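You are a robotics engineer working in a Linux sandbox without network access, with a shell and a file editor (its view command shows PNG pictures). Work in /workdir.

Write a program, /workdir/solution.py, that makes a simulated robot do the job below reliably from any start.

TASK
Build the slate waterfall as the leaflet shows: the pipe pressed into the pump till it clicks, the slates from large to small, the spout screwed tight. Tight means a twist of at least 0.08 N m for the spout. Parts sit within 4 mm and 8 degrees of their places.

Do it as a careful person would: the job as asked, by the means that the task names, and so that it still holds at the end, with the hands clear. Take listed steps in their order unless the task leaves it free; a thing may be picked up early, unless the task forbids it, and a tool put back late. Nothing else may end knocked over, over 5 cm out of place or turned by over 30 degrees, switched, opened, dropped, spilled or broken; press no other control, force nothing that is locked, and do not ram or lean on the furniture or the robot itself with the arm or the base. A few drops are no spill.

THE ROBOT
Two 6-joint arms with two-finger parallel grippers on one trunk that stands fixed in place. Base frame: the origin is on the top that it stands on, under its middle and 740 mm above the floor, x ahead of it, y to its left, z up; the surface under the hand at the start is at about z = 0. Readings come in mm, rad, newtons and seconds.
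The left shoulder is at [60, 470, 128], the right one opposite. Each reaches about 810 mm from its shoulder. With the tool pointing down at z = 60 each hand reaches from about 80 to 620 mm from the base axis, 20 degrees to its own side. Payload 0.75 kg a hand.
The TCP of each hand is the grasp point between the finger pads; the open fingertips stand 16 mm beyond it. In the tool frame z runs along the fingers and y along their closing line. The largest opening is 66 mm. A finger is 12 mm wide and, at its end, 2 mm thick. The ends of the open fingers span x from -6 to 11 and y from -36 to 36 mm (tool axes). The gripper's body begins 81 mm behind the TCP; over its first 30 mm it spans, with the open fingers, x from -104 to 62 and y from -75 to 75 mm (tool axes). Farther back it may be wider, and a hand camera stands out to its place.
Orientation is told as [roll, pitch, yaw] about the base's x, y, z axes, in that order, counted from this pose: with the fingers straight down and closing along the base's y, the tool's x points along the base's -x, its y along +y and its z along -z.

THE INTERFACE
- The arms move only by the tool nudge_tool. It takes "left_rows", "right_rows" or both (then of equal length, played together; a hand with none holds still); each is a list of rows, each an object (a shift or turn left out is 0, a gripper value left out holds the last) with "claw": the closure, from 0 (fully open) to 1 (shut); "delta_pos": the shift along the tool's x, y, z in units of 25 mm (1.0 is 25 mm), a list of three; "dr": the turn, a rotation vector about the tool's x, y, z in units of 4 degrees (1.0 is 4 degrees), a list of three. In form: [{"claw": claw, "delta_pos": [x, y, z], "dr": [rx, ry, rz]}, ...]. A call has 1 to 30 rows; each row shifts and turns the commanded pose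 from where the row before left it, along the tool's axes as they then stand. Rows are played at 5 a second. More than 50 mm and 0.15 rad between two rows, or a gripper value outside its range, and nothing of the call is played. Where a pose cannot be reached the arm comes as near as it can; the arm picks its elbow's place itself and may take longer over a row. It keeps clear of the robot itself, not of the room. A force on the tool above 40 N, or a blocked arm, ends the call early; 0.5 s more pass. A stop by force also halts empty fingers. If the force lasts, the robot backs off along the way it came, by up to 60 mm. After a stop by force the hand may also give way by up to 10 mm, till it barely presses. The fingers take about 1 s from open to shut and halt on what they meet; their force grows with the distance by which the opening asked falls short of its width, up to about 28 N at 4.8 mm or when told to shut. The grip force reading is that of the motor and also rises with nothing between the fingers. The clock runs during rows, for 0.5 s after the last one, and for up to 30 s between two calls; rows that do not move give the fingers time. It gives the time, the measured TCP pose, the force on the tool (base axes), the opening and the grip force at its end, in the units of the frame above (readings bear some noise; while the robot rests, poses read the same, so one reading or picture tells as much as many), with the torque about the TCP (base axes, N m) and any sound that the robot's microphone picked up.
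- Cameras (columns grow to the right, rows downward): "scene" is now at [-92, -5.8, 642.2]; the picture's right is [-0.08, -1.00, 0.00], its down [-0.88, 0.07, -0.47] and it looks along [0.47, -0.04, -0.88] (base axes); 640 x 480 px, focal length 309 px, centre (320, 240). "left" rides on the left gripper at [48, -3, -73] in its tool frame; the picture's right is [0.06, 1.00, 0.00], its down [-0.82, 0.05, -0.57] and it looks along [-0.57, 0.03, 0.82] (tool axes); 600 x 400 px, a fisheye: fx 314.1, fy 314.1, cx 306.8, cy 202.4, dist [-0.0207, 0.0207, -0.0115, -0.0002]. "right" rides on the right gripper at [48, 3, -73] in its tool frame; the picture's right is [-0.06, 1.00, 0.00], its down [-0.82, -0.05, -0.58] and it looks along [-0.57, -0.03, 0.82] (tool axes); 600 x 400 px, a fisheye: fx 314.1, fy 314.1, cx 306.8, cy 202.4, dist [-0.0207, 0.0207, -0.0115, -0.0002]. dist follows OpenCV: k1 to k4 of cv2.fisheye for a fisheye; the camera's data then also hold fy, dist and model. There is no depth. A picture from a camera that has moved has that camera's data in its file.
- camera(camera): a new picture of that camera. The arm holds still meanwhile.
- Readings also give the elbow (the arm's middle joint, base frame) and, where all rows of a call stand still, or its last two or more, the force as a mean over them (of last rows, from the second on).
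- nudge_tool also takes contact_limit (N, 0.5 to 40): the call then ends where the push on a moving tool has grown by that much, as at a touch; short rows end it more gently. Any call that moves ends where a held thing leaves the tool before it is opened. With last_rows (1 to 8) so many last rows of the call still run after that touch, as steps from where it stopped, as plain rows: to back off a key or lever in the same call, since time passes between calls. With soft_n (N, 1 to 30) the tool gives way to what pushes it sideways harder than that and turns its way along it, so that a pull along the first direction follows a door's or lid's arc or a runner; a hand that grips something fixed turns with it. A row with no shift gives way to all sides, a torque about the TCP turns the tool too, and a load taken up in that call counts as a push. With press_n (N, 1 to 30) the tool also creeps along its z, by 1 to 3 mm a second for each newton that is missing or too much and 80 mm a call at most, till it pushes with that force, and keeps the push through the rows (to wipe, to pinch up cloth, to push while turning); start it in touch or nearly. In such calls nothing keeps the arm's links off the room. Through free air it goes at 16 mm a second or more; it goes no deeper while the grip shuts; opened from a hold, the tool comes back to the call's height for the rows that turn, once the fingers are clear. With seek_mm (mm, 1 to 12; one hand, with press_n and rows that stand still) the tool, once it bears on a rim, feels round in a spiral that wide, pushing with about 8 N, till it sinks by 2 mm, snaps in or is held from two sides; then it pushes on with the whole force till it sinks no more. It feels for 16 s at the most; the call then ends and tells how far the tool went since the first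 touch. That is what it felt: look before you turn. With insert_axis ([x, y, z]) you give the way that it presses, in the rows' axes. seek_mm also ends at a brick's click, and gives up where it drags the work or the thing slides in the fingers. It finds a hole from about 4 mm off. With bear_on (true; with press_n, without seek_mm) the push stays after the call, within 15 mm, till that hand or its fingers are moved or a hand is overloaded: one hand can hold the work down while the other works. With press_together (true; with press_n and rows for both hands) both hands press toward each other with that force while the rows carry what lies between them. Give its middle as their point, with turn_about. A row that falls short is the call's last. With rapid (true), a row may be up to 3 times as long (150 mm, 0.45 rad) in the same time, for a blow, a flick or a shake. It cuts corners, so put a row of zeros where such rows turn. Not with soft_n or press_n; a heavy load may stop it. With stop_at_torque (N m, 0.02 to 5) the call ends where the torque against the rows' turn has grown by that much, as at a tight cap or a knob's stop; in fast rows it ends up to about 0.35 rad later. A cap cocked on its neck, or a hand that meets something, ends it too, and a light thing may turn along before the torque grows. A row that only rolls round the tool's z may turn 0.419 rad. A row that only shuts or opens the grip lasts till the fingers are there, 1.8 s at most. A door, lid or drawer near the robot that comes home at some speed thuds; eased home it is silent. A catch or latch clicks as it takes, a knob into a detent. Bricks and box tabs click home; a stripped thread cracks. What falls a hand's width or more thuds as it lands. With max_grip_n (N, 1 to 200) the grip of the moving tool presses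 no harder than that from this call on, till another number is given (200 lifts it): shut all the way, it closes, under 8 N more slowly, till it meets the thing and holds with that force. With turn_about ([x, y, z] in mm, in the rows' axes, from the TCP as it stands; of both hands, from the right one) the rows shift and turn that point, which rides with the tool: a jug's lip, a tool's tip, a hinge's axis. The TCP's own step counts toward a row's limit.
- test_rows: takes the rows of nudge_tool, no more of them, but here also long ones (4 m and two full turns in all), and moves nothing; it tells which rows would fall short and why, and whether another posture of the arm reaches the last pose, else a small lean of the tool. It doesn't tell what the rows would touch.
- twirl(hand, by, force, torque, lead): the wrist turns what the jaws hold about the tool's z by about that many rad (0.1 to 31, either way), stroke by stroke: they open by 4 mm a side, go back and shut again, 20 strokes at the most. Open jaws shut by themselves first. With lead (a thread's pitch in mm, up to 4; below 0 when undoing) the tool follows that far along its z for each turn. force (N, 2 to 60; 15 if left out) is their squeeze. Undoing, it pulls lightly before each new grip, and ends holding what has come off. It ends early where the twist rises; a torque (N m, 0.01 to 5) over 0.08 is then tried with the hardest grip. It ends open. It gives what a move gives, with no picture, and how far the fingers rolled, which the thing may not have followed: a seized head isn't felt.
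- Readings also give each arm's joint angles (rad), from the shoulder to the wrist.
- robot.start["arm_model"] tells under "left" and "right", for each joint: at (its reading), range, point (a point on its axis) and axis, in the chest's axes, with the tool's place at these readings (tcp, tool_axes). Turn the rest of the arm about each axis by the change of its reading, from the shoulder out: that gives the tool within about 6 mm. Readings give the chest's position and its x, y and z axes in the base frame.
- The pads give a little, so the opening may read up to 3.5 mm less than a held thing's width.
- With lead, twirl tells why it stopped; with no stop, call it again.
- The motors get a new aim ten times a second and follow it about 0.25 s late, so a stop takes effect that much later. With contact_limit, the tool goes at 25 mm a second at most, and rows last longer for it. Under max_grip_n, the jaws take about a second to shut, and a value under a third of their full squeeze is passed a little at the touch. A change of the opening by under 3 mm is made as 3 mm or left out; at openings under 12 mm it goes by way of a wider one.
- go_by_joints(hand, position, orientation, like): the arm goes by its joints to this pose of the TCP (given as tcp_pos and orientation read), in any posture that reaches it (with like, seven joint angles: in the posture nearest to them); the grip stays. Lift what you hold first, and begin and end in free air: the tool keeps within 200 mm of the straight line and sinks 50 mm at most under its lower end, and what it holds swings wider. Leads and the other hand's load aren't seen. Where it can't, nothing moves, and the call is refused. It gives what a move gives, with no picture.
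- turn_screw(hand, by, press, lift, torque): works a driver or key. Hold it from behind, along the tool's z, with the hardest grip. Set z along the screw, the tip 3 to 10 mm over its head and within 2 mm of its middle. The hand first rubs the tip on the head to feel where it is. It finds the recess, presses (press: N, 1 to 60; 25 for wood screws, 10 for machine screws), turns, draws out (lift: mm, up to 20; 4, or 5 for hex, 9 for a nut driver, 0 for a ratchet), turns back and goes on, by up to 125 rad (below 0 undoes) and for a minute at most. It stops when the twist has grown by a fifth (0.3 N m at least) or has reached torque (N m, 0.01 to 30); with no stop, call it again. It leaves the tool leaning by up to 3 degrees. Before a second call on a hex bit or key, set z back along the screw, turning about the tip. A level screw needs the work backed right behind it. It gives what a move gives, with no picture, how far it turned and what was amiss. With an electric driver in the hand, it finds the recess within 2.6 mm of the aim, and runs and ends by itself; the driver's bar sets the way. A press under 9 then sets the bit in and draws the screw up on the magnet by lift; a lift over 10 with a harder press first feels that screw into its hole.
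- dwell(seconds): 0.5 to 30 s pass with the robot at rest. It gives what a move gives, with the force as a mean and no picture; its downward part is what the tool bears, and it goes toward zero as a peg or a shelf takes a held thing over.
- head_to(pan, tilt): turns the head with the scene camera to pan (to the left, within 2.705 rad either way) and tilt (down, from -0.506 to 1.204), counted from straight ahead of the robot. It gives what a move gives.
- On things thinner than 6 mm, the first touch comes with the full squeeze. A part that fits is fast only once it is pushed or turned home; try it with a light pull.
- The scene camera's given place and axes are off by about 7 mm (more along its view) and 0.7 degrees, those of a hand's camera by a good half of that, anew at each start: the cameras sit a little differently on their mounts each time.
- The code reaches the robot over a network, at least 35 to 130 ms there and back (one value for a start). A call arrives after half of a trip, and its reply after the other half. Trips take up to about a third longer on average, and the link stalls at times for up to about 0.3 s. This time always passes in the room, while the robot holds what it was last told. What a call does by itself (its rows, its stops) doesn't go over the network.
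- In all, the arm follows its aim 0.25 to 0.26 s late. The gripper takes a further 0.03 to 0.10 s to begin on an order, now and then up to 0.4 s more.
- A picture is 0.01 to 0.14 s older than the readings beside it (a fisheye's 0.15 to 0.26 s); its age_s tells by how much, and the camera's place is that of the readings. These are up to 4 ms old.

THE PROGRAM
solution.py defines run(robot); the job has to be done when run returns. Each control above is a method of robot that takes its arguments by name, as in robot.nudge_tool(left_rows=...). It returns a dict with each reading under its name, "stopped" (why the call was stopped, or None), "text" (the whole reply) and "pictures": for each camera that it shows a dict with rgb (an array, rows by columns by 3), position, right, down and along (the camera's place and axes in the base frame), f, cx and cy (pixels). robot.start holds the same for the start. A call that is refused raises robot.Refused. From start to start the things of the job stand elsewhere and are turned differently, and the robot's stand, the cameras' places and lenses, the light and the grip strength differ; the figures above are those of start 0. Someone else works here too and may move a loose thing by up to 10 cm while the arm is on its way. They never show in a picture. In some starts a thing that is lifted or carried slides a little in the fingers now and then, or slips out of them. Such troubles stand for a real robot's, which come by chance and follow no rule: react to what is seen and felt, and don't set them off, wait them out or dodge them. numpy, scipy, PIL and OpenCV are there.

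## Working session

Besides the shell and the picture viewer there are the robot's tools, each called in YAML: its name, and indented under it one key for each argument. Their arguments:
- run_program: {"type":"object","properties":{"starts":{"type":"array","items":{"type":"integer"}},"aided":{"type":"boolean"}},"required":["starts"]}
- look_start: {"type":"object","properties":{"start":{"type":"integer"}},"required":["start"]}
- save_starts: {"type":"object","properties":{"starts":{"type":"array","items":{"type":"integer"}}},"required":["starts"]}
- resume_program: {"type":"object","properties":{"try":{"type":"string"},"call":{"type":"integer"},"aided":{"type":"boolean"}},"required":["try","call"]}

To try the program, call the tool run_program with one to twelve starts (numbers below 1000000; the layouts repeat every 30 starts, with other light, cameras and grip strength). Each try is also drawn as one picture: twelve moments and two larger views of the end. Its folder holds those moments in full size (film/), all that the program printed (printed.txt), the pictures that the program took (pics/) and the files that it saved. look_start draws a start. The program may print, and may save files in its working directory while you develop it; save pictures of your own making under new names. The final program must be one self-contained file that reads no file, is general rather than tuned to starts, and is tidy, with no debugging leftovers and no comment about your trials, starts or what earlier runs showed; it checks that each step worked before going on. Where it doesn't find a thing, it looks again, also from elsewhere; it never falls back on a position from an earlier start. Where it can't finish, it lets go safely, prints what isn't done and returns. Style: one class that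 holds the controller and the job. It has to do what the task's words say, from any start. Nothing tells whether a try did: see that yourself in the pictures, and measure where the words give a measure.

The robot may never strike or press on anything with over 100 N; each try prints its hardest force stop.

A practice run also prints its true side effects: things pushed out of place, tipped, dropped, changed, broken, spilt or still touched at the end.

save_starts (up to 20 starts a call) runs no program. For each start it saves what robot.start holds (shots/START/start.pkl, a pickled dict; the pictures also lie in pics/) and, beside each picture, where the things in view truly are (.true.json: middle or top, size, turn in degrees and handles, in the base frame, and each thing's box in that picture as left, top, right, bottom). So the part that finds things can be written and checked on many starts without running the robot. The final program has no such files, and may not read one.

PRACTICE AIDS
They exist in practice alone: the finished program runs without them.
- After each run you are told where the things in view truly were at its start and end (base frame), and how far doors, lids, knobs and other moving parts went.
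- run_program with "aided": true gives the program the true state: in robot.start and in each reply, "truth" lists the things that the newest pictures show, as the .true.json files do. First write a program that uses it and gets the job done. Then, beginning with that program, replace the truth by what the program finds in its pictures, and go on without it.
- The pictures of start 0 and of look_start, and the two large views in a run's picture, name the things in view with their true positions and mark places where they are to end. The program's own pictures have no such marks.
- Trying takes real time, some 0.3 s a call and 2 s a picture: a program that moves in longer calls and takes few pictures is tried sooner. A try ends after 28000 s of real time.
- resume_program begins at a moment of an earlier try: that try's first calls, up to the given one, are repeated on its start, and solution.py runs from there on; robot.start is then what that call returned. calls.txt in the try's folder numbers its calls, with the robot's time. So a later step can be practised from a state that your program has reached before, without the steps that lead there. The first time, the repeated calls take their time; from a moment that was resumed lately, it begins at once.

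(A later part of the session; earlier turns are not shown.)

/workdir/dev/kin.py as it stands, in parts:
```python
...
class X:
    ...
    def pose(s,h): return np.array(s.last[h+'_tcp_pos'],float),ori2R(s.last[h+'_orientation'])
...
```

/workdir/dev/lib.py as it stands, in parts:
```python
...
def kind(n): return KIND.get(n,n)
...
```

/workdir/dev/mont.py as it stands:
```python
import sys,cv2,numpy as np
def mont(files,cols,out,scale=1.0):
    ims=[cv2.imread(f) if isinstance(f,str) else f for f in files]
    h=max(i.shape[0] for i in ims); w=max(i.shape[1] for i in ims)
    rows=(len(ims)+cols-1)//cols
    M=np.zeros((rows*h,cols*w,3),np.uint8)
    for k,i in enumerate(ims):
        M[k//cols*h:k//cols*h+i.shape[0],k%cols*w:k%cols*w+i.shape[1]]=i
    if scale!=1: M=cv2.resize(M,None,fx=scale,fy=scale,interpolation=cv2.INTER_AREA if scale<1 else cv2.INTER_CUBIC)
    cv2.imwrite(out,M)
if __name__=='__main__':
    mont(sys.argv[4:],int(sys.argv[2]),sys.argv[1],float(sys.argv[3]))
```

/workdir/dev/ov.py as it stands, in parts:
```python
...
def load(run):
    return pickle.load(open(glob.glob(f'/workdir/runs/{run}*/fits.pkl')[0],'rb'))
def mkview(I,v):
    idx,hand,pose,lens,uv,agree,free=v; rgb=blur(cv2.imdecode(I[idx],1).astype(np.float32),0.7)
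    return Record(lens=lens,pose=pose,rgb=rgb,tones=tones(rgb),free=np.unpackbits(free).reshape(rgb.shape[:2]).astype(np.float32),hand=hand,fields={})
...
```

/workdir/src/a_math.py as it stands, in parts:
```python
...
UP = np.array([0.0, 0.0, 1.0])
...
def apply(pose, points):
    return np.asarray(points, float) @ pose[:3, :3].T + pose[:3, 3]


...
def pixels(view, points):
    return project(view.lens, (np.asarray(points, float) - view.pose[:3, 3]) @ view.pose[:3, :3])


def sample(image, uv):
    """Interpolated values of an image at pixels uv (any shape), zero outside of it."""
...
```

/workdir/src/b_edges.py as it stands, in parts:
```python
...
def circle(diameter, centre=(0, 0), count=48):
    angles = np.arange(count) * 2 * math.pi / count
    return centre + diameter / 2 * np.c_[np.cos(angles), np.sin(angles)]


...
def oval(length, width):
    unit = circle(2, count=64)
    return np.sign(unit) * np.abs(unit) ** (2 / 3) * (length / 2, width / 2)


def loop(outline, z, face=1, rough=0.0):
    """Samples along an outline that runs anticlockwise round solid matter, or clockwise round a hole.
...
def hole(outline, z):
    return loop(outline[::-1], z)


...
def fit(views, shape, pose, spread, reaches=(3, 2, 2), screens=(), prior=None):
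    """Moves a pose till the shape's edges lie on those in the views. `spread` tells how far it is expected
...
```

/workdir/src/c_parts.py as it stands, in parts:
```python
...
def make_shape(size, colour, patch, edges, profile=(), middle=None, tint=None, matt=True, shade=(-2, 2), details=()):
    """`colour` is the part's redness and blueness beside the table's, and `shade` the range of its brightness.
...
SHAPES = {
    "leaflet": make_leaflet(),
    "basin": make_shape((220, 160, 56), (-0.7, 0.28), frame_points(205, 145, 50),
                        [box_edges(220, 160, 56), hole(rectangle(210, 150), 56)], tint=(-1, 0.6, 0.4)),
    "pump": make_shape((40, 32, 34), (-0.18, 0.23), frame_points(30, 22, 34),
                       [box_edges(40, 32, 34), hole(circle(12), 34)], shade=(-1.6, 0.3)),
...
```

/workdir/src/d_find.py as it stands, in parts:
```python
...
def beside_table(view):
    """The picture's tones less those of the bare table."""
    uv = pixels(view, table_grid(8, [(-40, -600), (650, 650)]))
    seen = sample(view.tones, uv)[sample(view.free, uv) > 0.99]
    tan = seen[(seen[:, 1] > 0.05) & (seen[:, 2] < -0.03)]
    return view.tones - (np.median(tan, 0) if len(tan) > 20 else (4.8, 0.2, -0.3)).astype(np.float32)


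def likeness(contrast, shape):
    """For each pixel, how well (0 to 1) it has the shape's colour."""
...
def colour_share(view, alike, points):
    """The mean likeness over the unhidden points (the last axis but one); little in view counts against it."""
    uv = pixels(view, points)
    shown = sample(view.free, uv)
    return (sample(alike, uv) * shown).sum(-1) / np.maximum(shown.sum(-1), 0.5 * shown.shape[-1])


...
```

```bash
cd /workdir && W=420 ./lg 017 | sed -n '/== pipe/,$p' | head -90
```

```text
 200 install ======== pipe
 206 confirm -> True left pipe (156.1 322.9 5.0 y0.0 t0.0) 1.86 #42 true riser pipe [158.0, 322.0, 84.0] y-101
 206 pick pipe left lean 0 w 12 cost 0.2 from (156.1 322.9 5.0 y-60.0 t0.0) to (177.5 11.0 24.0 y-73.2 t0.0)
 212 fit#43 pick pipe sup 0.76 seen 1.00 moved [ 0.5 -0.1 -0.8] [0. 0. 0.]
 222 steps 167:-0.3,0.9,-0.4|1 157:0.2,0.3,-0.9|2 149:0.2,0.4,0.4|3 142:0.6,-0.5,0.1|3 136:-0.7,0.3,0.3|1 131:-0.7,0.2,-0.1|2 127:-0.1,0.7,0.3|2
 228 fit#44 check_hold held pipe sup 0.94 seen 0.68 moved [ 6.3  0.3 -0.8] [ 0.1 -2.5  0. ]
 228 pick -> width 10.7
 228 place (177.5 11.0 24.0 y-73.2 t0.0)
 233 fit#45 check_hold held pipe sup 0.90 seen 0.67 moved [-0.4 -0.2 -0.2] [-0.   0.2 -0. ]
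 242 lower -> 37.2 60:-0.7,5.1,-6.8|1 54:0.8,-0.6,0.4|1 49:0.7,-0.4,0.6|1 45:0.5,-0.2,-0.8|1 42:-1.0,0.6,-0.0|1 39:-0.8,-0.2,-1.0|2 34:-0.7,0.0,3.6|1 29:1.6,-4.4,8.2|13
 258 REPLY nudge_tool None ['the left tool went since the first touch: [-4.1, 3.5, -2.4]']
 273 fit#49 measure pipe sup 0.15 seen 1.00 moved [ 1.6 -1.9 -2. ] [-0.6 -0.7 -0. ] rel (-4.1 1.0 33.1 y-74.8 t0.6)
 273 inspect -> left basin (178.0 11.2 -0.1 y2.2 t0.0) true waterfall basin [178.0, 9.0, 28.0] y2
 273 install ======== deck
 278 confirm -> True left deck (332.6 297.2 0.0 y90.6 t0.0) 1.96 #50 true basin deck [334.0, 295.0, 11.0] y-90
 278 pick deck left lean 18 w 28 cost 3.5 from (332.6 297.2 0.0 y-89.4 t0.0) to (175.1 14.1 45.0 y-177.8 t0.0)
 284 fit#51 pick deck sup 0.98 seen 0.81 moved [ 0.2  0.2 -0.3] [0. 0. 0.]
 291 steps 54:-0.1,1.0,-0.8|2 44:-0.8,-0.3,0.3|2 36:0.1,0.2,-0.4|2 29:0.0,-0.9,0.5|2 23:-0.7,0.3,-0.7|2 18:0.4,-0.0,0.1|3 14:-0.2,0.4,-0.2|2
 297 fit#52 check_hold deck sup 0.84 seen 0.48 moved [0.4 0.  0.4] [-0.  -0.2  0. ]
 297 pick -> width 27.0
 297 place (175.1 14.1 45.0 y-177.8 t0.0)
 304 fit#53 check_hold deck sup 0.86 seen 0.48 moved [-0. -0. -0.] [-0.1  0.1  0. ]
 331 lower -> 50.5 202:0.6,2.0,-4.9|2 196:-0.9,-0.1,-2.0|0 191:-0.1,-0.6,-0.9|1 187:-1.3,-0.5,-1.3|-1 184:0.6,0.0,-0.2|-0 181:0.3,0.5,-1.9|0 176:0.5,0.3,1.0|0 171:0.1,-0.2,-0.3|1 166:-0.0,-0.4,-0.7|-0 161:-0.1,-0.0,-0.3|0 156:-0.2,0.1,2.0|0 151:-0.8,-0.4,-0.5|0 146:0.3,-0.7,2.7|1 141:0.1,1.1,-3.6|1 136:0.4,0.2,0.0|1 131:0.8,-0.4,-0.6|0 126:0.1,-0.4,0.5|0 121:-0.6,0.5,-0.6|0 116:0.6,0.1,0.2|2 111:-0.1,0.2,0.7|1 106:-0
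 341 REPLY nudge_tool stopped in row 3 (left hand): it sank and bears again, or is held from two sides; the commanded pose is now the measured one ['the left tool went since the first touch: [3.4, -2.0, -5.4]']
 357 fit#57 measure pipe sup 0.16 seen 1.00 moved [ 4.6  2.  -0.8] [ 0.1 -1.6  0. ] rel (0.4 -0.8 34.3 y-74.9 t1.5)
 357 fit#58 measure deck sup 0.94 seen 0.84 moved [ 1.  -0.9  0.3] [ 1.  -1.  -1.4] rel (0.2 0.1 45.2 y179.8 t0.1)
 357 inspect -> left basin (177.5 11.3 -0.1 y2.1 t0.0) true waterfall basin [178.0, 9.0, 28.0] y2
 357 install ======== cup
 413 calibrated right [0.39, 0.34, 0.23, 0.36, 0.28, 0.32, 0.3, 0.34, 0.34] [-1.5 -0.2  0.1  5.   0.3  2.3] [-6.1 -1.5 -0.6]
 418 confirm -> True right cup (161.5 -338.9 0.0 y0.0 t0.0) 1.84 #81 true plant cup [161.0, -342.0, 33.0] y-166
 418 plan_relay -> right lean 30 w 38 cost 5.3 from (161.5 -338.9 0.0 y-150.0 t0.0) to (375.0 100.0 0.0 y60.0 t0.0)
 418 pick cup right lean 30 w 38 cost 5.3 from (161.5 -338.9 0.0 y-150.0 t0.0) to (375.0 100.0 0.0 y60.0 t0.0)
 429 fit#82 pick cup sup 0.68 seen 0.86 moved [-1.2 -0.2  0.8] [0. 0. 0.]
 436 steps 79:-0.9,-0.9,0.3|2 69:-0.1,-0.2,-1.0|1 61:-0.1,0.6,0.0|2 54:0.1,0.9,0.2|2 48:-0.1,-0.9,0.4|2 43:0.1,-0.4,-0.5|1 39:-0.0,-0.4,0.2|2
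 443 fit#83 check_hold cup sup 0.75 seen 0.39 moved [ 0.2 -0.3  0.8] [ 0.7 -0.7 -0. ]
 443 pick -> width 36.8
 443 put_down (375.0 100.0 0.0 y60.0 t0.0)
 453 fit#84 check_hold cup sup 0.64 seen 0.71 moved [-1.1  0.1  0.6] [-0.6  2.2  0. ]
 460 lower -> 0.9 20:-0.6,-2.1,-5.6|2 12:-1.0,-0.1,-1.0|2 6:0.4,1.4,0.6|2 2:0.2,0.3,2.7|1 -1:0.7,0.5,2.1|4 -4:1.0,2.1,4.9|5
 477 confirm -> True left cup (376.2 100.9 0.0 y60.0 t0.0) 1.78 #86 true plant cup [376.0, 99.0, 33.0] y45
 477 pick cup left lean 10 w 38 cost 3.6 from (376.2 100.9 0.0 y-15.0 t0.0) to (101.3 -37.3 21.0 y-43.1 t0.0)
 483 fit#87 pick cup sup 0.67 seen 1.00 moved [-0.1  1.   0.5] [0. 0. 0.]
 490 steps 77:-0.6,2.6,-2.5|1 67:0.4,0.3,-0.3|3 59:-0.3,-1.1,-1.6|2 52:-1.3,-0.2,0.9|3 46:0.9,-0.0,0.2|1 41:0.5,0.7,-0.7|2 37:-0.7,-0.4,-0.3|2
 497 fit#88 check_hold cup sup 0.70 seen 0.72 moved [ 0.6 -0.4  0.1] [-0.1 -0.3 -0. ]
 497 pick -> width 36.8
 497 place (101.3 -37.3 21.0 y-43.1 t0.0)
 504 fit#89 check_hold cup sup 0.67 seen 0.72 moved [ 0.1 -0.  -0.1] [-0.1 -0.1 -0. ]
 516 lower -> 23.4 71:1.0,2.3,-3.3|1 65:-0.2,0.6,-0.1|1 60:-0.2,-0.9,-0.3|1 56:-0.2,-0.4,0.9|2 53:-0.8,0.6,-1.1|2 50:-1.0,0.0,1.4|1 45:1.2,0.1,-1.9|1 40:1.1,0.9,-0.0|2 35:-0.8,-1.4,-0.4|1 30:-0.9,-0.1,0.4|0 25:0.2,0.6,-1.3|2 22:0.4,0.4,1.7|3 19:0.4,-1.3,4.4|8
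 529 fit#93 measure pipe sup 0.15 seen 1.00 moved [ 4.2  1.6 -1.5] [-0.1 -1.3  0. ] rel (-0.1 -0.6 33.6 y-74.9 t1.1)
 529 fit#94 measure deck sup 0.95 seen 0.76 moved [0.2 0.3 0.7] [-0.1 -0.1  0.3] rel (0.0 -0.2 45.9 y-179.9 t0.2)
 529 fit#95 measure cup sup 0.74 seen 0.59 moved [-0.2 -0.1  0.5] [-0.3  0.1  0. ] rel (-77.8 -47.0 24.1 y-45.2 t0.4)
 529 inspect -> left basin (177.4 11.1 0.0 y2.0 t0.0) true waterfall basin [178.0, 9.0, 28.0] y2
 529 install ======== cup
 542 confirm -> True right cup (350.8 -505.9 0.0 y0.0 t0.0) 1.77 #100 true plant cup [349.0, -509.0, 33.0] y-8
 542 plan_relay -> right lean 30 w 38 cost 6.0 from (350.8 -505.9 0.0 y-120.0 t0.0) to (75.0 200.0 0.0 y90.0 t0.0)
 542 pick cup right lean 30 w 38 cost 6.0 from (350.8 -505.9 0.0 y-120.0 t0.0) to (75.0 200.0 0.0 y90.0 t0.0)
 551 fit#101 pick cup sup 0.65 seen 0.78 moved [-1.5  0.1  1.4] [0. 0. 0.]
 558 steps 79:-1.3,-0.7,-0.5|2 69:-0.2,-0.5,-0.4|1 61:-0.0,-0.3,0.1|1 54:0.4,0.5,-0.2|2 48:0.2,-0.7,0.5|2 43:-0.6,-0.7,-0.4|2 39:0.6,0.1,0.3|2
 564 fit#102 check_hold cup sup 0.77 seen 0.72 moved [ 1.5 -0.3  0.6] [ 0.1 -0.6  0. ]
 564 pick -> width 37.0
 564 put_down (75.0 200.0 0.0 y90.0 t0.0)
 576 fit#103 check_hold cup sup 0.84 seen 0.57 moved [-0.2 -0.   0.2] [-0.1 -0.2  0. ]
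 583 lower -> -0.6 20:-0.1,-0.4,-6.2|1 12:-0.3,-1.2,-8.2|-1 6:-1.3,0.1,-1.1|-1 2:-0.7,-0.6,-2.5|-0 -1:-0.3,-0.4,0.7|-1 -4:0.2,0.1,3.4|2
 602 confirm -> True left cup (74.6 198.2 0.0 y90.0 t0.0) 1.68 #104 true plant cup [75.0, 198.0, 33.0] y-158
 602 pick cup left lean 18 w 38 cost 3.2 from (74.6 198.2 0.0 y-105.0 t0.0) to (253.6 59.8 21.0 y-132.8 t0.0)
 608 fit#105 pick cup sup 0.73 seen 1.00 moved [1.1 0.1 1. ] [0. 0. 0.]
 615 steps 78:-0.8,2.3,-1.5|3 68:0.3,0.3,-0.3|2 60:0.4,-0.7,0.1|2 53:0.0,-0.4,0.5|3 47:-0.5,-0.0,-0.1|2 42:-0.2,-0.1,0.1|2 38:0.5,-0.6,0.4|2
 622 fit#106 check_hold cup sup 0.76 seen 0.62 moved [ 0.1 -0.2  0.2] [ 0.1 -0.3  0. ]
 622 pick -> width 36.8
 622 place (253.6 59.8 21.0 y-132.8 t0.0)
 627 fit#107 check_hold cup sup 0.69 seen 0.74 moved [ 0.2  0.  -0.1] [-0.1 -0.1  0. ]
 639 lower -> 23.6 71:0.3,0.2,-3.6|1 65:1.0,-0.2,-0.0|0 60:-0.4,-0.2,-1.8|1 56:-0.5,0.4,-0.8|1 53:-0.1,0.2,0.6|0 50:0.7,-0.0,0.3|2 45:-1.3,0.2,-0.9|2 40:-0.4,-0.7,0.6|2 35:0.3,-0.6,-0.2|2 30:-0.4,0.3,0.2|2 25:-0.2,-0.4,0.1|1 22:-0.0,-0.4,1.8|4 19:-0.1,-0.7,4.6|13
 656 REPLY nudge_tool None ['the left tool went since the first touch: [1.6, -1.3, -2.5]']
 672 fit#111 measure pipe sup 0.17 seen 1.00 moved [ 1.  -0.2 -1.1] [0.2 0.1 0. ] rel (-2.7 2.0 34.0 y-74.8 t0.6)
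 672 fit#112 measure deck sup 0.93 seen 0.68 moved [-0.6  0.5 -0.4] [-0.1  0.1  0.1] rel (0.6 -0.8 45.5 y-179.8 t0.2)
 672 fit#113 measure cup sup 0.76 seen 0.48 moved [ 0.1 -1.1  2. ] [-0.  -0.4  0. ] rel (78.2 45.5 22.9 y-133.5 t1.3)
 672 inspect -> left basin (177.9 11.2 -0.0 y2.0 t0.0) true waterfall basin [178.0, 9.0, 28.0] y2
 672 install ======== largest slate
 686 confirm -> True right largest slate (189.4 -199.9 0.0 y97.8 t0.0) 1.97 #119 true largest slate [189.0, -203.0, 5.0] y-84
 696 fit#123 measure pipe sup 0.12 seen 1.00 moved [3.4 2.6 0.1] [ 1.1 -0.8 -0. ] rel (0.6 0.4 35.1 y-74.9 t1.5)
 696 fit#124 measure deck sup 0.93 seen 0.72 moved [-0.1 -0.2  0. ] [ 0.3 -0.  -0. ] rel (0.7 -0.6 45.5 y-179.8 t0.1)
 696 fit#125 measure cup sup 0.71 seen 0.51 moved [-0.5  0.4 -7. ] [0.2 0.5 0. ] rel (78.7 45.7 15.9 y-133.5 t1.3)
 696 inspect -> right basin (177.2 12.2 -0.1 y1.8 t0.0) true waterfall basin [178.0, 9.0, 28.0] y2
 696 pick largest slate right lean 24 w 56 cost 3.0 from (189.4 -199.9 0.0 y-82.2 t0.0) to (174.9 14.0 66.0 y2.0 t0.0)
 703 fit#126 pick largest slate sup 0.89 seen 0.89 moved [0.1 0.9 0.7] [ 0.   0.  -1.6]
 710 steps 49:-1.0,-1.3,-0.8|2 39:-0.8,-0.2,0.4|2 31:-1.1,-0.0,0.2|3 24:0.2,-0.2,-0.8|2 18:0.6,1.2,0.2|2 13:0.1,0.2,0.3|2 9:0.0,-0.3,-0.9|1
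 716 fit#127 check_hold largest slate sup 0.82 seen 0.70 moved [-0.5 -0.6  0.1] [ 0.9 -0.6 -0.7]
 716 pick -> width 55.6
 716 place (174.2 15.0 66.0 y1.8 t0.0)
 723 fit#128 check_hold largest slate sup 0.84 seen 0.76 moved [-0.   0.1 -2.4] [ 0.8  0.3 -0.1]
```

```bash
cd /workdir && W=700 ./lg 017 | sed -n '/ 723 fit/,$p' | head -12; python3 dev/ov.py 017_ 44f 45f 49 57
```

```text
 723 fit#128 check_hold largest slate sup 0.84 seen 0.76 moved [-0.   0.1 -2.4] [ 0.8  0.3 -0.1]
 747 lower -> 68.2 202:-0.1,-0.4,-4.7|-2 196:0.0,-0.2,-5.5|-0 191:-0.1,0.2,-3.1|0 187:-0.3,-0.6,-0.0|1 184:0.0,-0.5,2.8|-1 181:-0.0,0.5,-0.7|-1 176:0.2,0.3,-2.9|-1 171:-0.2,-0.4,1.0|1 166:-0.2,0.1,-1.7|-0 161:-0.6,0.0,4.0|-0 156:0.2,-0.6,0.2|1 151:0.8,0.5,-0.5|0 146:0.8,-0.2,-0.5|0 141:0.5,0.3,1.2|0 136:0.1,-0.8,-1.9|-1 131:0.0,0.5,1.1|0 126:0.6,-0.1,-2.6|0 121:-0.2,-0.3,0.5|-1 116:-0.4,0.7,0.2|0 111:-0.1,-0.2,2.1|-0 106:-0.1,-0.8,-0.2|1 101:0.1,0.1,-0.4|1 96:-0.3,0.7,0.3|0 91:-0.1,-0.2,-0.3|-0 86:-0.2,0.1,0.2|0 81:0.0,0.2,0.1|1 76:0.2,0.2,-0.1|0 71:-0.1,-0.5,0.2|1 67:0.4,0.1,1.3|2 64:1.0,1.4,4.2|8
 761 fit#132 measure pipe sup 0.14 seen 0.93 moved [ 1.3 -0.9  0. ] [-0.2  0.  -0. ] rel (-3.3 1.6 35.1 y-74.8 t0.2)
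 761 fit#133 measure deck sup 0.93 seen 0.48 moved [ 0.  -0.1  0. ] [ 0.1 -0.  -0. ] rel (0.6 -0.5 45.5 y-179.8 t0.2)
 761 fit#134 measure largest slate sup 0.90 seen 0.82 moved [ 1.2  0.8 -1. ] [-1.3  0.3  1. ] rel (-0.6 5.0 67.3 y0.9 t1.1)
 761 inspect -> right basin (177.3 12.3 -0.1 y1.8 t0.0) true waterfall basin [178.0, 9.0, 28.0] y2
 761 install ======== spacer
 766 confirm -> False right spacer (348.2 -125.4 0.0 y0.0 t0.0) 1.83 #135 true spacer [347.0, -129.0, 7.0] y-92
 770 confirm -> False right spacer (357.6 -298.2 0.0 y0.0 t0.0) 1.81 #136 true spacer [357.0, -303.0, 7.0] y-123
 774 confirm -> False right spacer (365.2 -464.8 0.0 y0.0 t0.0) 0.78 #137 true spacer [355.0, -453.0, 7.0] y47
 778 confirm -> False right spacer (452.1 -375.2 0.0 y0.0 t0.0) 0.77 #138 true spacer [438.0, -363.0, 7.0] y-86
 782 confirm -> False right spacer (213.9 -637.2 0.0 y0.0 t0.0) 0.52 #139
```

View /workdir/view/a.png

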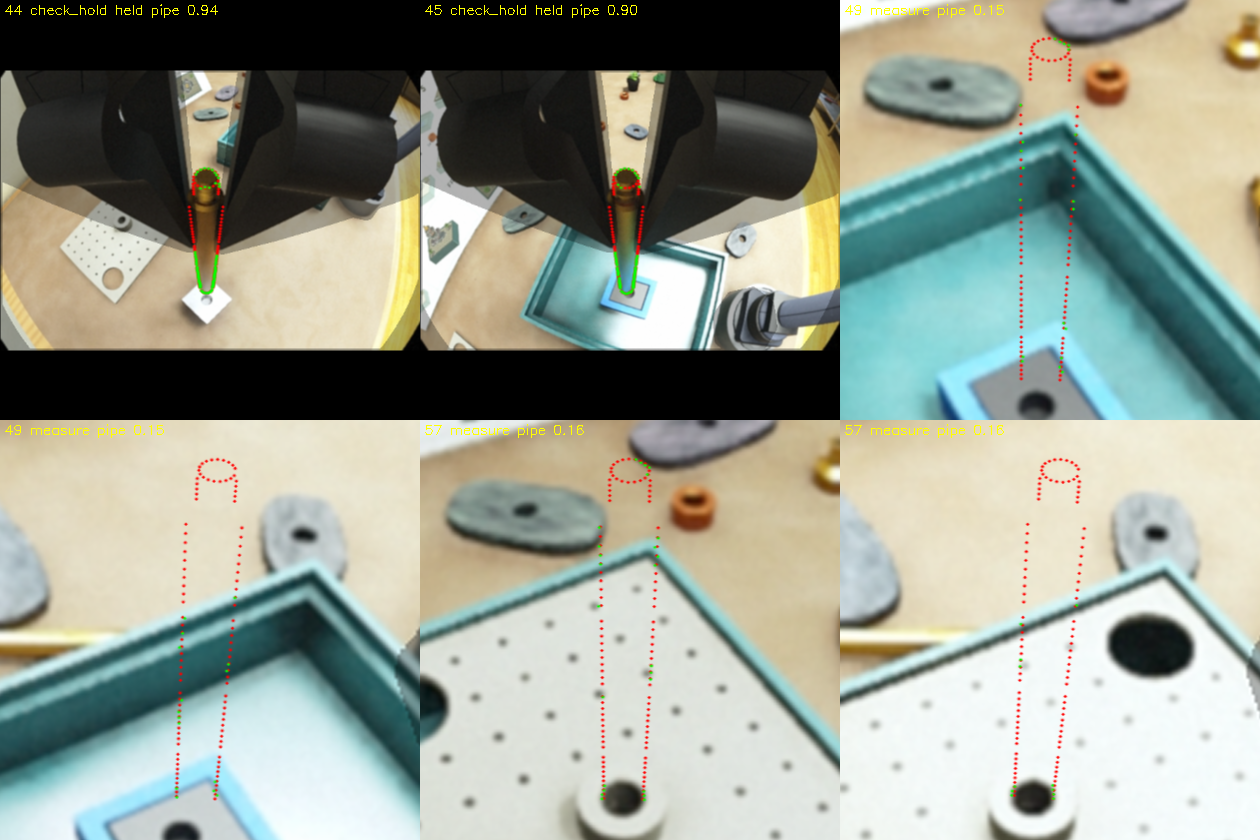

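```bash
cd /workdir && python3 - <<'E'
import sys; sys.path.insert(0,'dev')
from ov import *
F,I=load('017_'); ims=[]
def crop(v,c,r,size=520):
    im=cv2.imdecode(I[v[0]],1)[:,:,::-1]; im=cv2.resize(cv2.getRectSubPix(np.ascontiguousarray(im),(2*r,2*r),tuple(map(float,c))),(size,size),interpolation=cv2.INTER_CUBIC); return im[::-1,::-1]
for n in (44,45):
    v=F[n]['views'][0]; ims.append(crop(v,pixels(mkview(I,v),F[n]['pose'][:3,3]),45))
v=F[119]['views'][0]; ims.append(crop(v,pixels(mkview(I,v),(178,-123,6)),130))
v=F[43]['views'][1]; ims.append(crop(v,pixels(mkview(I,v),(157,323,100)),110))
v=F[49]['views'][0]; ims.append(crop(v,pixels(mkview(I,v),(178,11,45)),35))
v=F[126]['views'][1]; ims.append(crop(v,pixels(mkview(I,v),(178,-123,6)),200))
mont(ims,3,'view/a.png')
E
```

```text
(no output)
```

View /workdir/view/a.png

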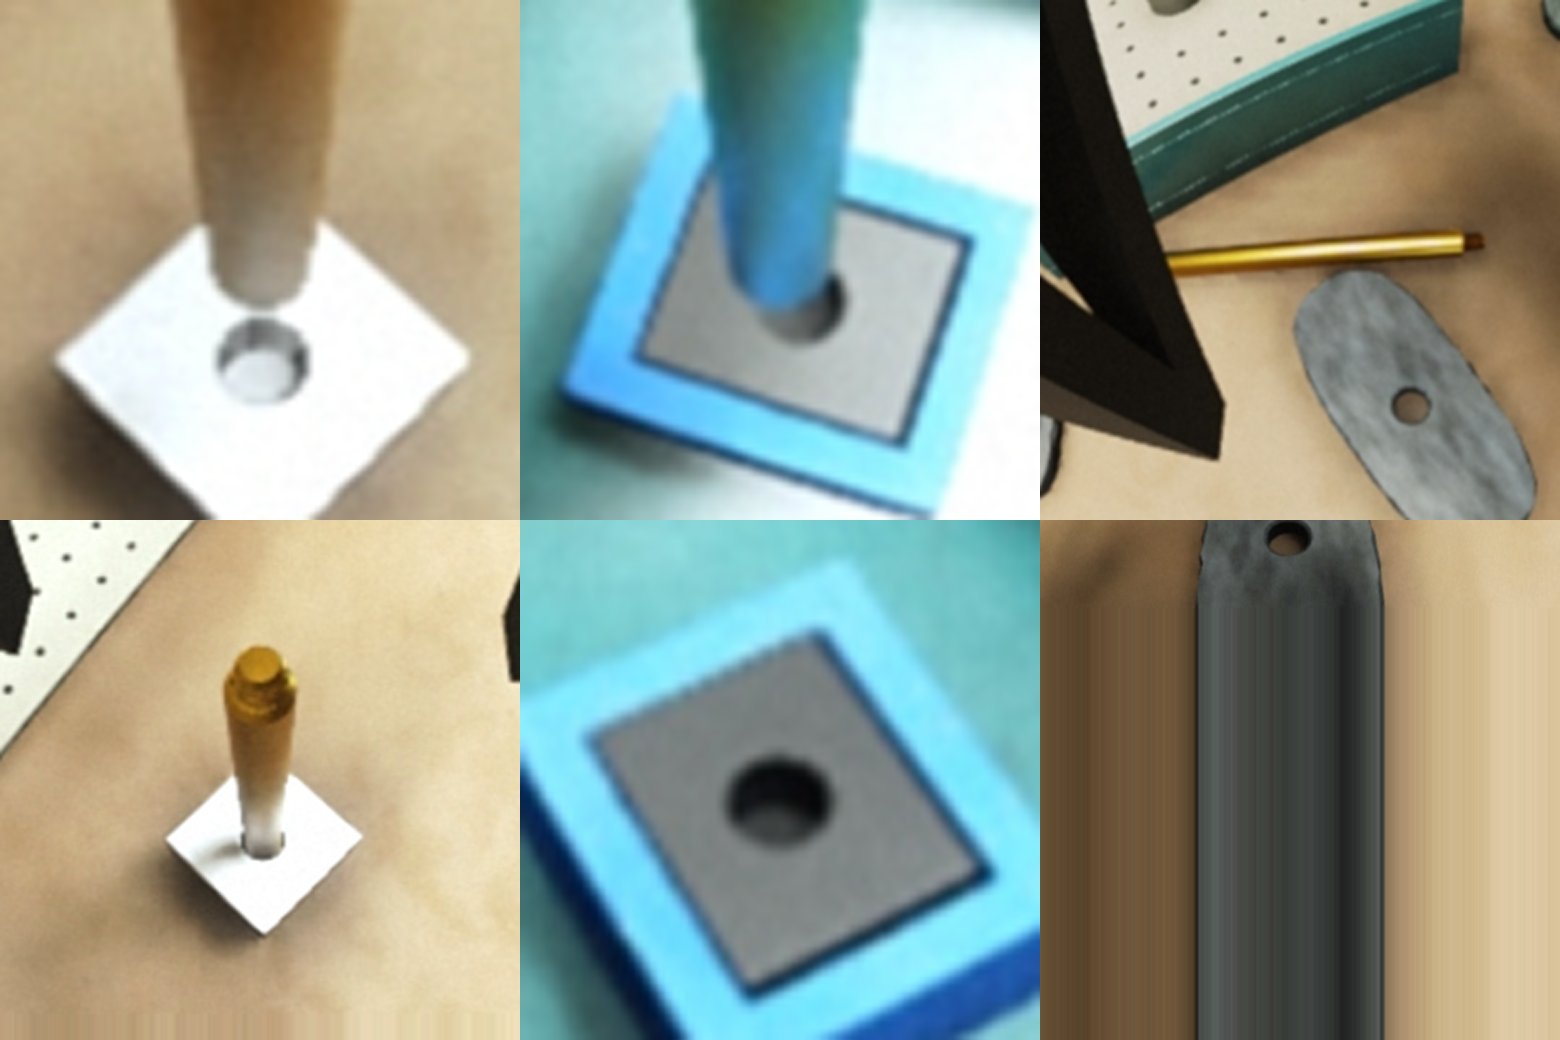

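```bash
cd /workdir && python3 dev/ov.py 017_ 135 136 137 138 125 102 128f 134 && python3 - <<'E'
import sys; sys.path.insert(0,'/workdir/dev')
from ov import *
F,I=load('017_')
for n in (135,136,137,138):
    f=F[n]; v=mkview(I,f['views'][0]); sh=SHAPES['spacer']; c=beside_table(v); al=likeness(c,sh)
    print(f['support'],f['seen'],colour_share(v,al,apply(f['pose'],sh.patch)),colour_share(v,al,apply(f['pose'],sh.fringe)),np.median(sample(c,pixels(v,apply(f['pose'],sh.patch))),0))
E
```

```text
0.9402985 1.0 0.034813248 0.0 [-0.1   0.21 -0.48]
0.92424244 1.0 0.04650729 0.0 [-0.08  0.26 -0.51]
0.93650794 1.0 0.016700279 0.0 [ 0.08  0.1  -0.44]
0.8939394 1.0 0.093511425 0.0 [-0.05  0.27 -0.5 ]
```

View /workdir/view/a.png

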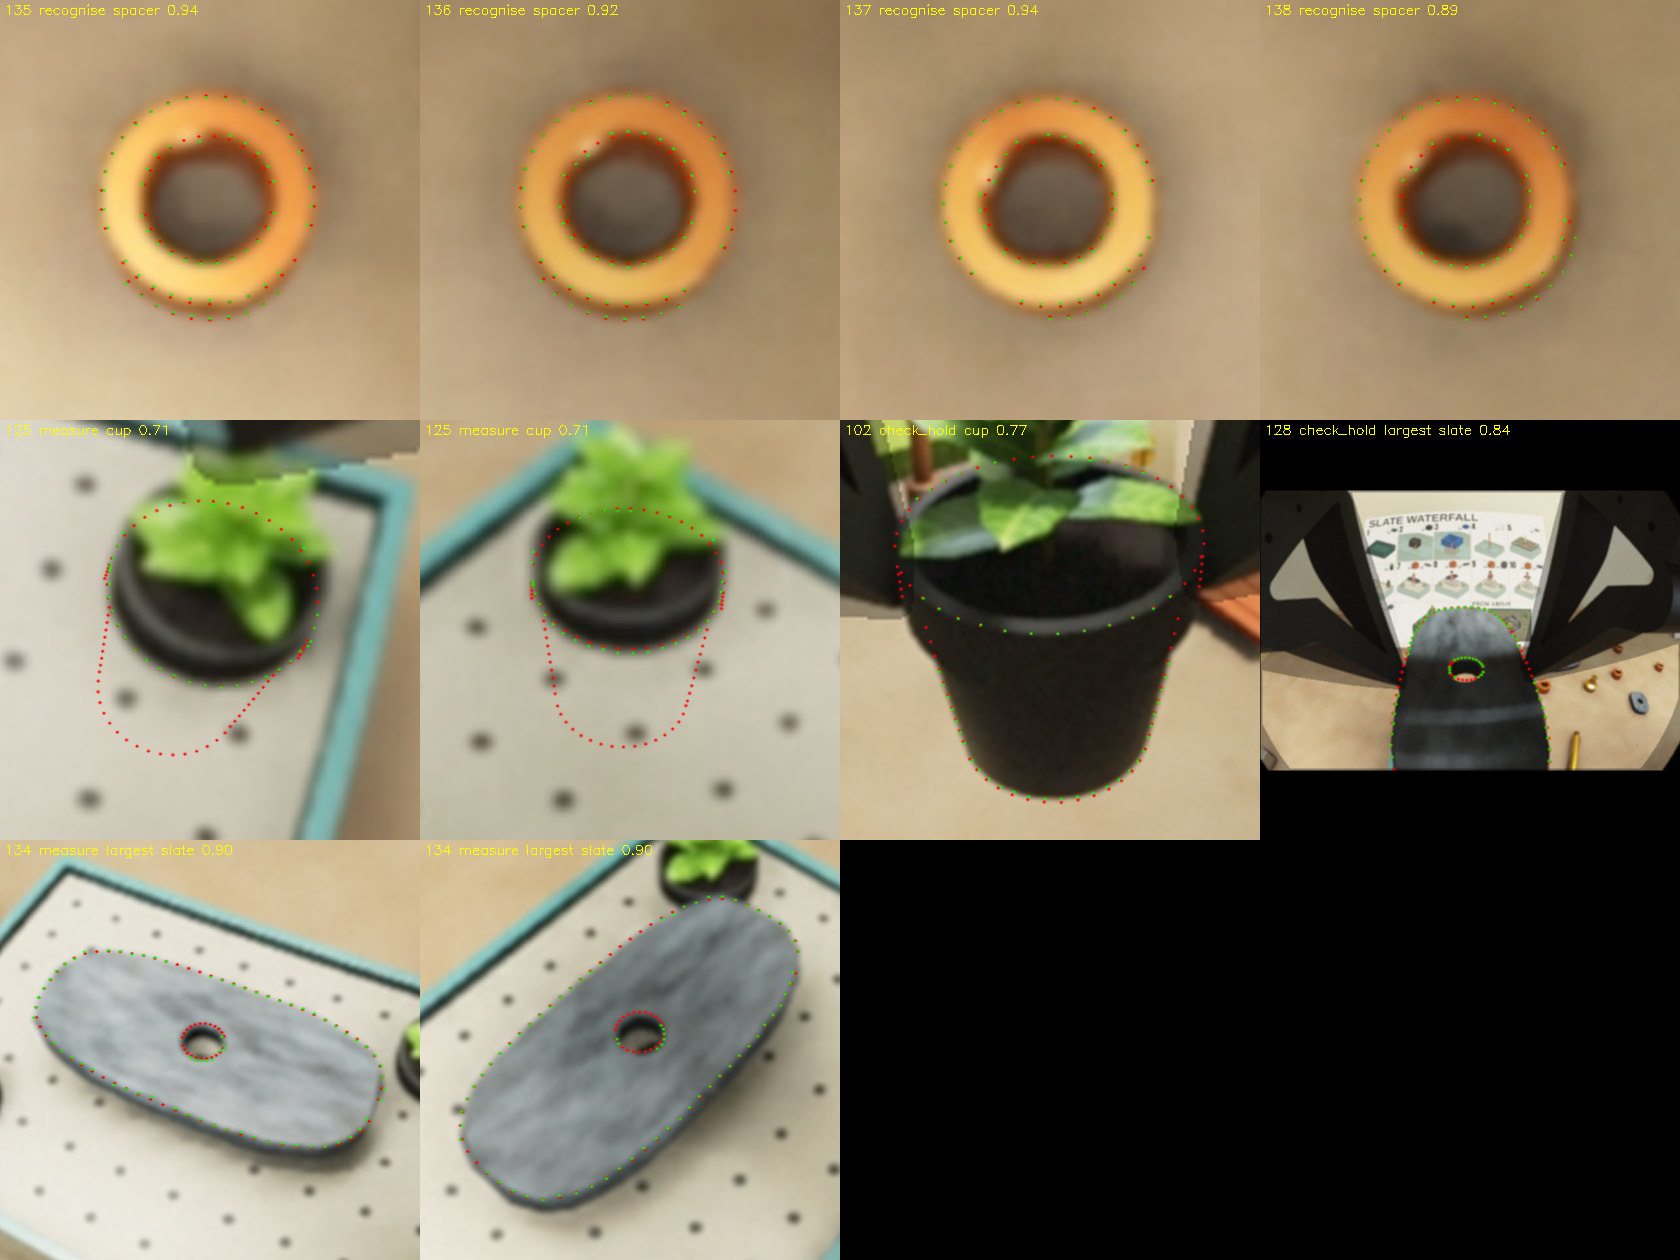

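```bash
cd /workdir && python3 - <<'E'
import sys; sys.path.insert(0,'dev')
from lib import *
D=pickle.load(open('dev/views.pkl','rb')); G={}
for s,n,v,p in D:
    v.fields={}; G.setdefault((s,n,tuple(np.round(p[:2,3]/15))),[]).append((v,p))
def circ(d,z,inner,matt=True):
    return make_shape((24,24,14),(1,1),np.zeros((2,3)),[hole(circle(d),z) if inner else loop(circle(d),z)],middle=z,matt=matt)
def best(V,p,ds,z,inner,matt=True):
    o=[]
    for d in ds:
        r=fit(V,circ(d,z,inner,matt),p,[2,2,2,0,0,0],(4,3,2,2)); e=np.concatenate([((pixels(m.view,apply(r.pose,m.points))-m.uv)*m.normals).sum(1)[m.agree>0] for m in r.matches])
        o.append((r.support,d,r.pose[2,3]+z,e.mean()))
    return max(o)
for (s,n,_),L in G.items():
    V=[v for v,p in L]; p=L[0][1]; k=kind(n)
    if len(V)<3 or s not in (0,21): continue
    if 'slate' in k:
        r=fit(V,make_shape((24,24,14),(1,1),np.zeros((2,3)),[loop(oval(SHAPES[k].size[0]-1.5,SHAPES[k].size[1]-1),9,rough=.8)],middle=9),p,[2,2,2,0,0,.05],(4,3,2,2))
        print(s,k,len(V),np.array(best(V,p,np.arange(13,15.5,.4),10,True)),'outline z',round(r.pose[2,3]+9,1),round(r.support,2))
    if k=='spacer': print(s,k,len(V),np.array(best(V,p,np.arange(13,15.5,.4),14,True)),np.array(best(V,p,np.arange(22.6,25,.4),14,False)))
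    if k=='pump': print(s,k,len(V),np.array(best(V,p,np.arange(11,14,.4),34,True)))
    if k=='deck': print(s,k,len(V),np.array(best(V,p,np.arange(12.4,15,.4),21,True)),np.array(best(V,p,np.arange(26,29,.4),21,False)))
    if k=='cup': print(s,k,len(V),np.array(best(V,p,np.arange(35,40,.5),37.5,False)),np.array(best(V,p,np.arange(33,37,.5),37.5,True)))
    if k=='pipe': print(s,k,len(V),np.array(best(V,p,np.arange(6,9,.4),158,False,False)))
E
```

```text
Traceback (most recent call last):
  File "<stdin>", line 22, in <module>
  File "<stdin>", line 11, in best
  File "/workdir/src/b_edges.py", line 170, in fit
    matches = [match_edges(view, shape, moved(change), reach, screens) for view in views]
               ~~~~~~~~~~~^^^^^^^^^^^^^^^^^^^^^^^^^^^^^^^^^^^^^^^^^^^^
  File "/workdir/src/b_edges.py", line 132, in match_edges
    colours = sum(sample(view.rgb, lines + side * along) for side in (-1, 0, 1)) / 3
              ~~~^^^^^^^^^^^^^^^^^^^^^^^^^^^^^^^^^^^^^^^^^^^^^^^^^^^^^^^^^^^^^^^
  File "/workdir/src/b_edges.py", line 132, in <genexpr>
    colours = sum(sample(view.rgb, lines + side * along) for side in (-1, 0, 1)) / 3
                  ~~~~~~^^^^^^^^^^^^^^^^^^^^^^^^^^^^^^^^
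  File "/workdir/src/a_math.py", line 182, in sample
    values = cv2.remap(image, padded.reshape(-1, 512, 2), None, cv2.INTER_LINEAR)
cv2.error: OpenCV(4.12.0) /io/opencv/modules/imgproc/src/imgwarp.cpp:1807: error: (-215:Assertion failed) ifunc != 0 in function 'remap'
```

```bash
cd /workdir && cat > dev/t22.py <<'E'
import sys; sys.path.insert(0,'dev')
from lib import *
D=pickle.load(open('dev/views.pkl','rb')); G={}
for s,n,v,p in D:
    v.fields={}; v.rgb=v.rgb.astype(np.float32); v.free=v.free.astype(np.float32); G.setdefault((s,n,tuple(np.round(p[:2,3]/15))),[]).append((v,p))
def circ(d,z,inner,matt=True):
    return make_shape((24,24,14),(1,1),np.zeros((2,3)),[hole(circle(d),z) if inner else loop(circle(d),z)],middle=z,matt=matt)
def best(V,p,ds,z,inner,matt=True):
    o=[]
    for d in ds:
        r=fit(V,circ(d,z,inner,matt),p,[2,2,2,0,0,0],(4,3,2,2))
        o.append((r.support,d,r.pose[2,3]+z))
    return max(o)
for (s,n,_),L in G.items():
    V=[v for v,p in L]; p=L[0][1]; k=kind(n)
    if len(V)<3 or s not in (0,21): continue
    if 'slate' in k:
        r=fit(V,make_shape((24,24,14),(1,1),np.zeros((2,3)),[loop(oval(SHAPES[k].size[0]-1.5,SHAPES[k].size[1]-1),9,rough=.8)],middle=9),p,[2,2,2,0,0,.05],(4,3,2,2))
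        print(s,k,len(V),np.array(best(V,p,np.arange(13,15.5,.4),10,True)),'outline z',round(r.pose[2,3]+9,1),round(r.support,2))
    if k=='spacer': print(s,k,len(V),np.array(best(V,p,np.arange(13,15.5,.4),14,True)),np.array(best(V,p,np.arange(22.6,25,.4),14,False)))
    if k=='pump': print(s,k,len(V),np.array(best(V,p,np.arange(11,14,.4),34,True)))
    if k=='deck': print(s,k,len(V),np.array(best(V,p,np.arange(12.4,15,.4),21,True)),np.array(best(V,p,np.arange(26,29,.4),21,False)))
    if k=='cup': print(s,k,len(V),np.array(best(V,p,np.arange(35,40,.5),37.5,False)),np.array(best(V,p,np.arange(33,37,.5),37.5,True)))
    if k=='pipe': print(s,k,len(V),np.array(best(V,p,np.arange(6,9,.4),158,False,False)))
E
python3 dev/t22.py
```

```text
0 deck 4 [ 0.98 13.2  21.63] [ 0.57 27.2  21.02]
0 pipe 5 [  0.57   6.8  158.18]
0 cup 4 [ 0.71 38.   38.1 ] [ 0.65 34.   37.99]
0 spacer 4 [ 0.84 14.6  14.11] [ 0.96 23.8  14.05]
0 smallest slate 4 [ 0.85 15.    9.56] outline z 9.6 0.96
0 largest slate 5 [ 0.73 15.4   8.65] outline z 9.5 0.96
0 small slate 4 [ 0.87 13.8   9.14] outline z 9.6 0.96
21 pipe 10 [  0.49   8.4  158.25]
21 smallest slate 5 [ 0.74 13.4   8.8 ] outline z 9.1 0.95
21 large slate 4 [ 0.89 13.    9.15] outline z 9.6 0.88
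21 largest slate 6 [ 0.77 13.8  10.72] outline z 10.5 0.96
21 cup 7 [ 0.67 38.   39.23] [ 0.49 36.   39.4 ]
```

```bash
cd /workdir && python3 - <<'E'
import sys; sys.path.insert(0,'dev')
from ov import *
D=pickle.load(open('dev/views.pkl','rb')); ims=[]
def crop(rgb,c,r,size=330,g=.6):
    im=np.uint8(255*np.clip(rgb[:,:,::-1].astype(np.float32)/255,0,1)**g); return cv2.resize(cv2.getRectSubPix(im,(2*r,2*r),tuple(map(float,c))),(size,size),interpolation=cv2.INTER_CUBIC)[::-1,::-1]
F,I=load('017_')
for n in (127,128):
    v=mkview(I,F[n]['views'][0]); ims.append(crop(v.rgb,pixels(v,apply(F[n]['pose'],10*UP)),45,g=.4))
for nm,z,cnt in (('largest slate',10,4),('smallest slate',10,4),('riser pipe',152,5)):
    L=[(v,p) for s,n,v,p in D if n==nm and s==21]
    for v,p in L[-cnt:]: ims.append(crop(v.rgb,pixels(v,apply(p,z*UP)),28))
mont(ims,5,'view/a.png')
E
```

```text
(no output)
```

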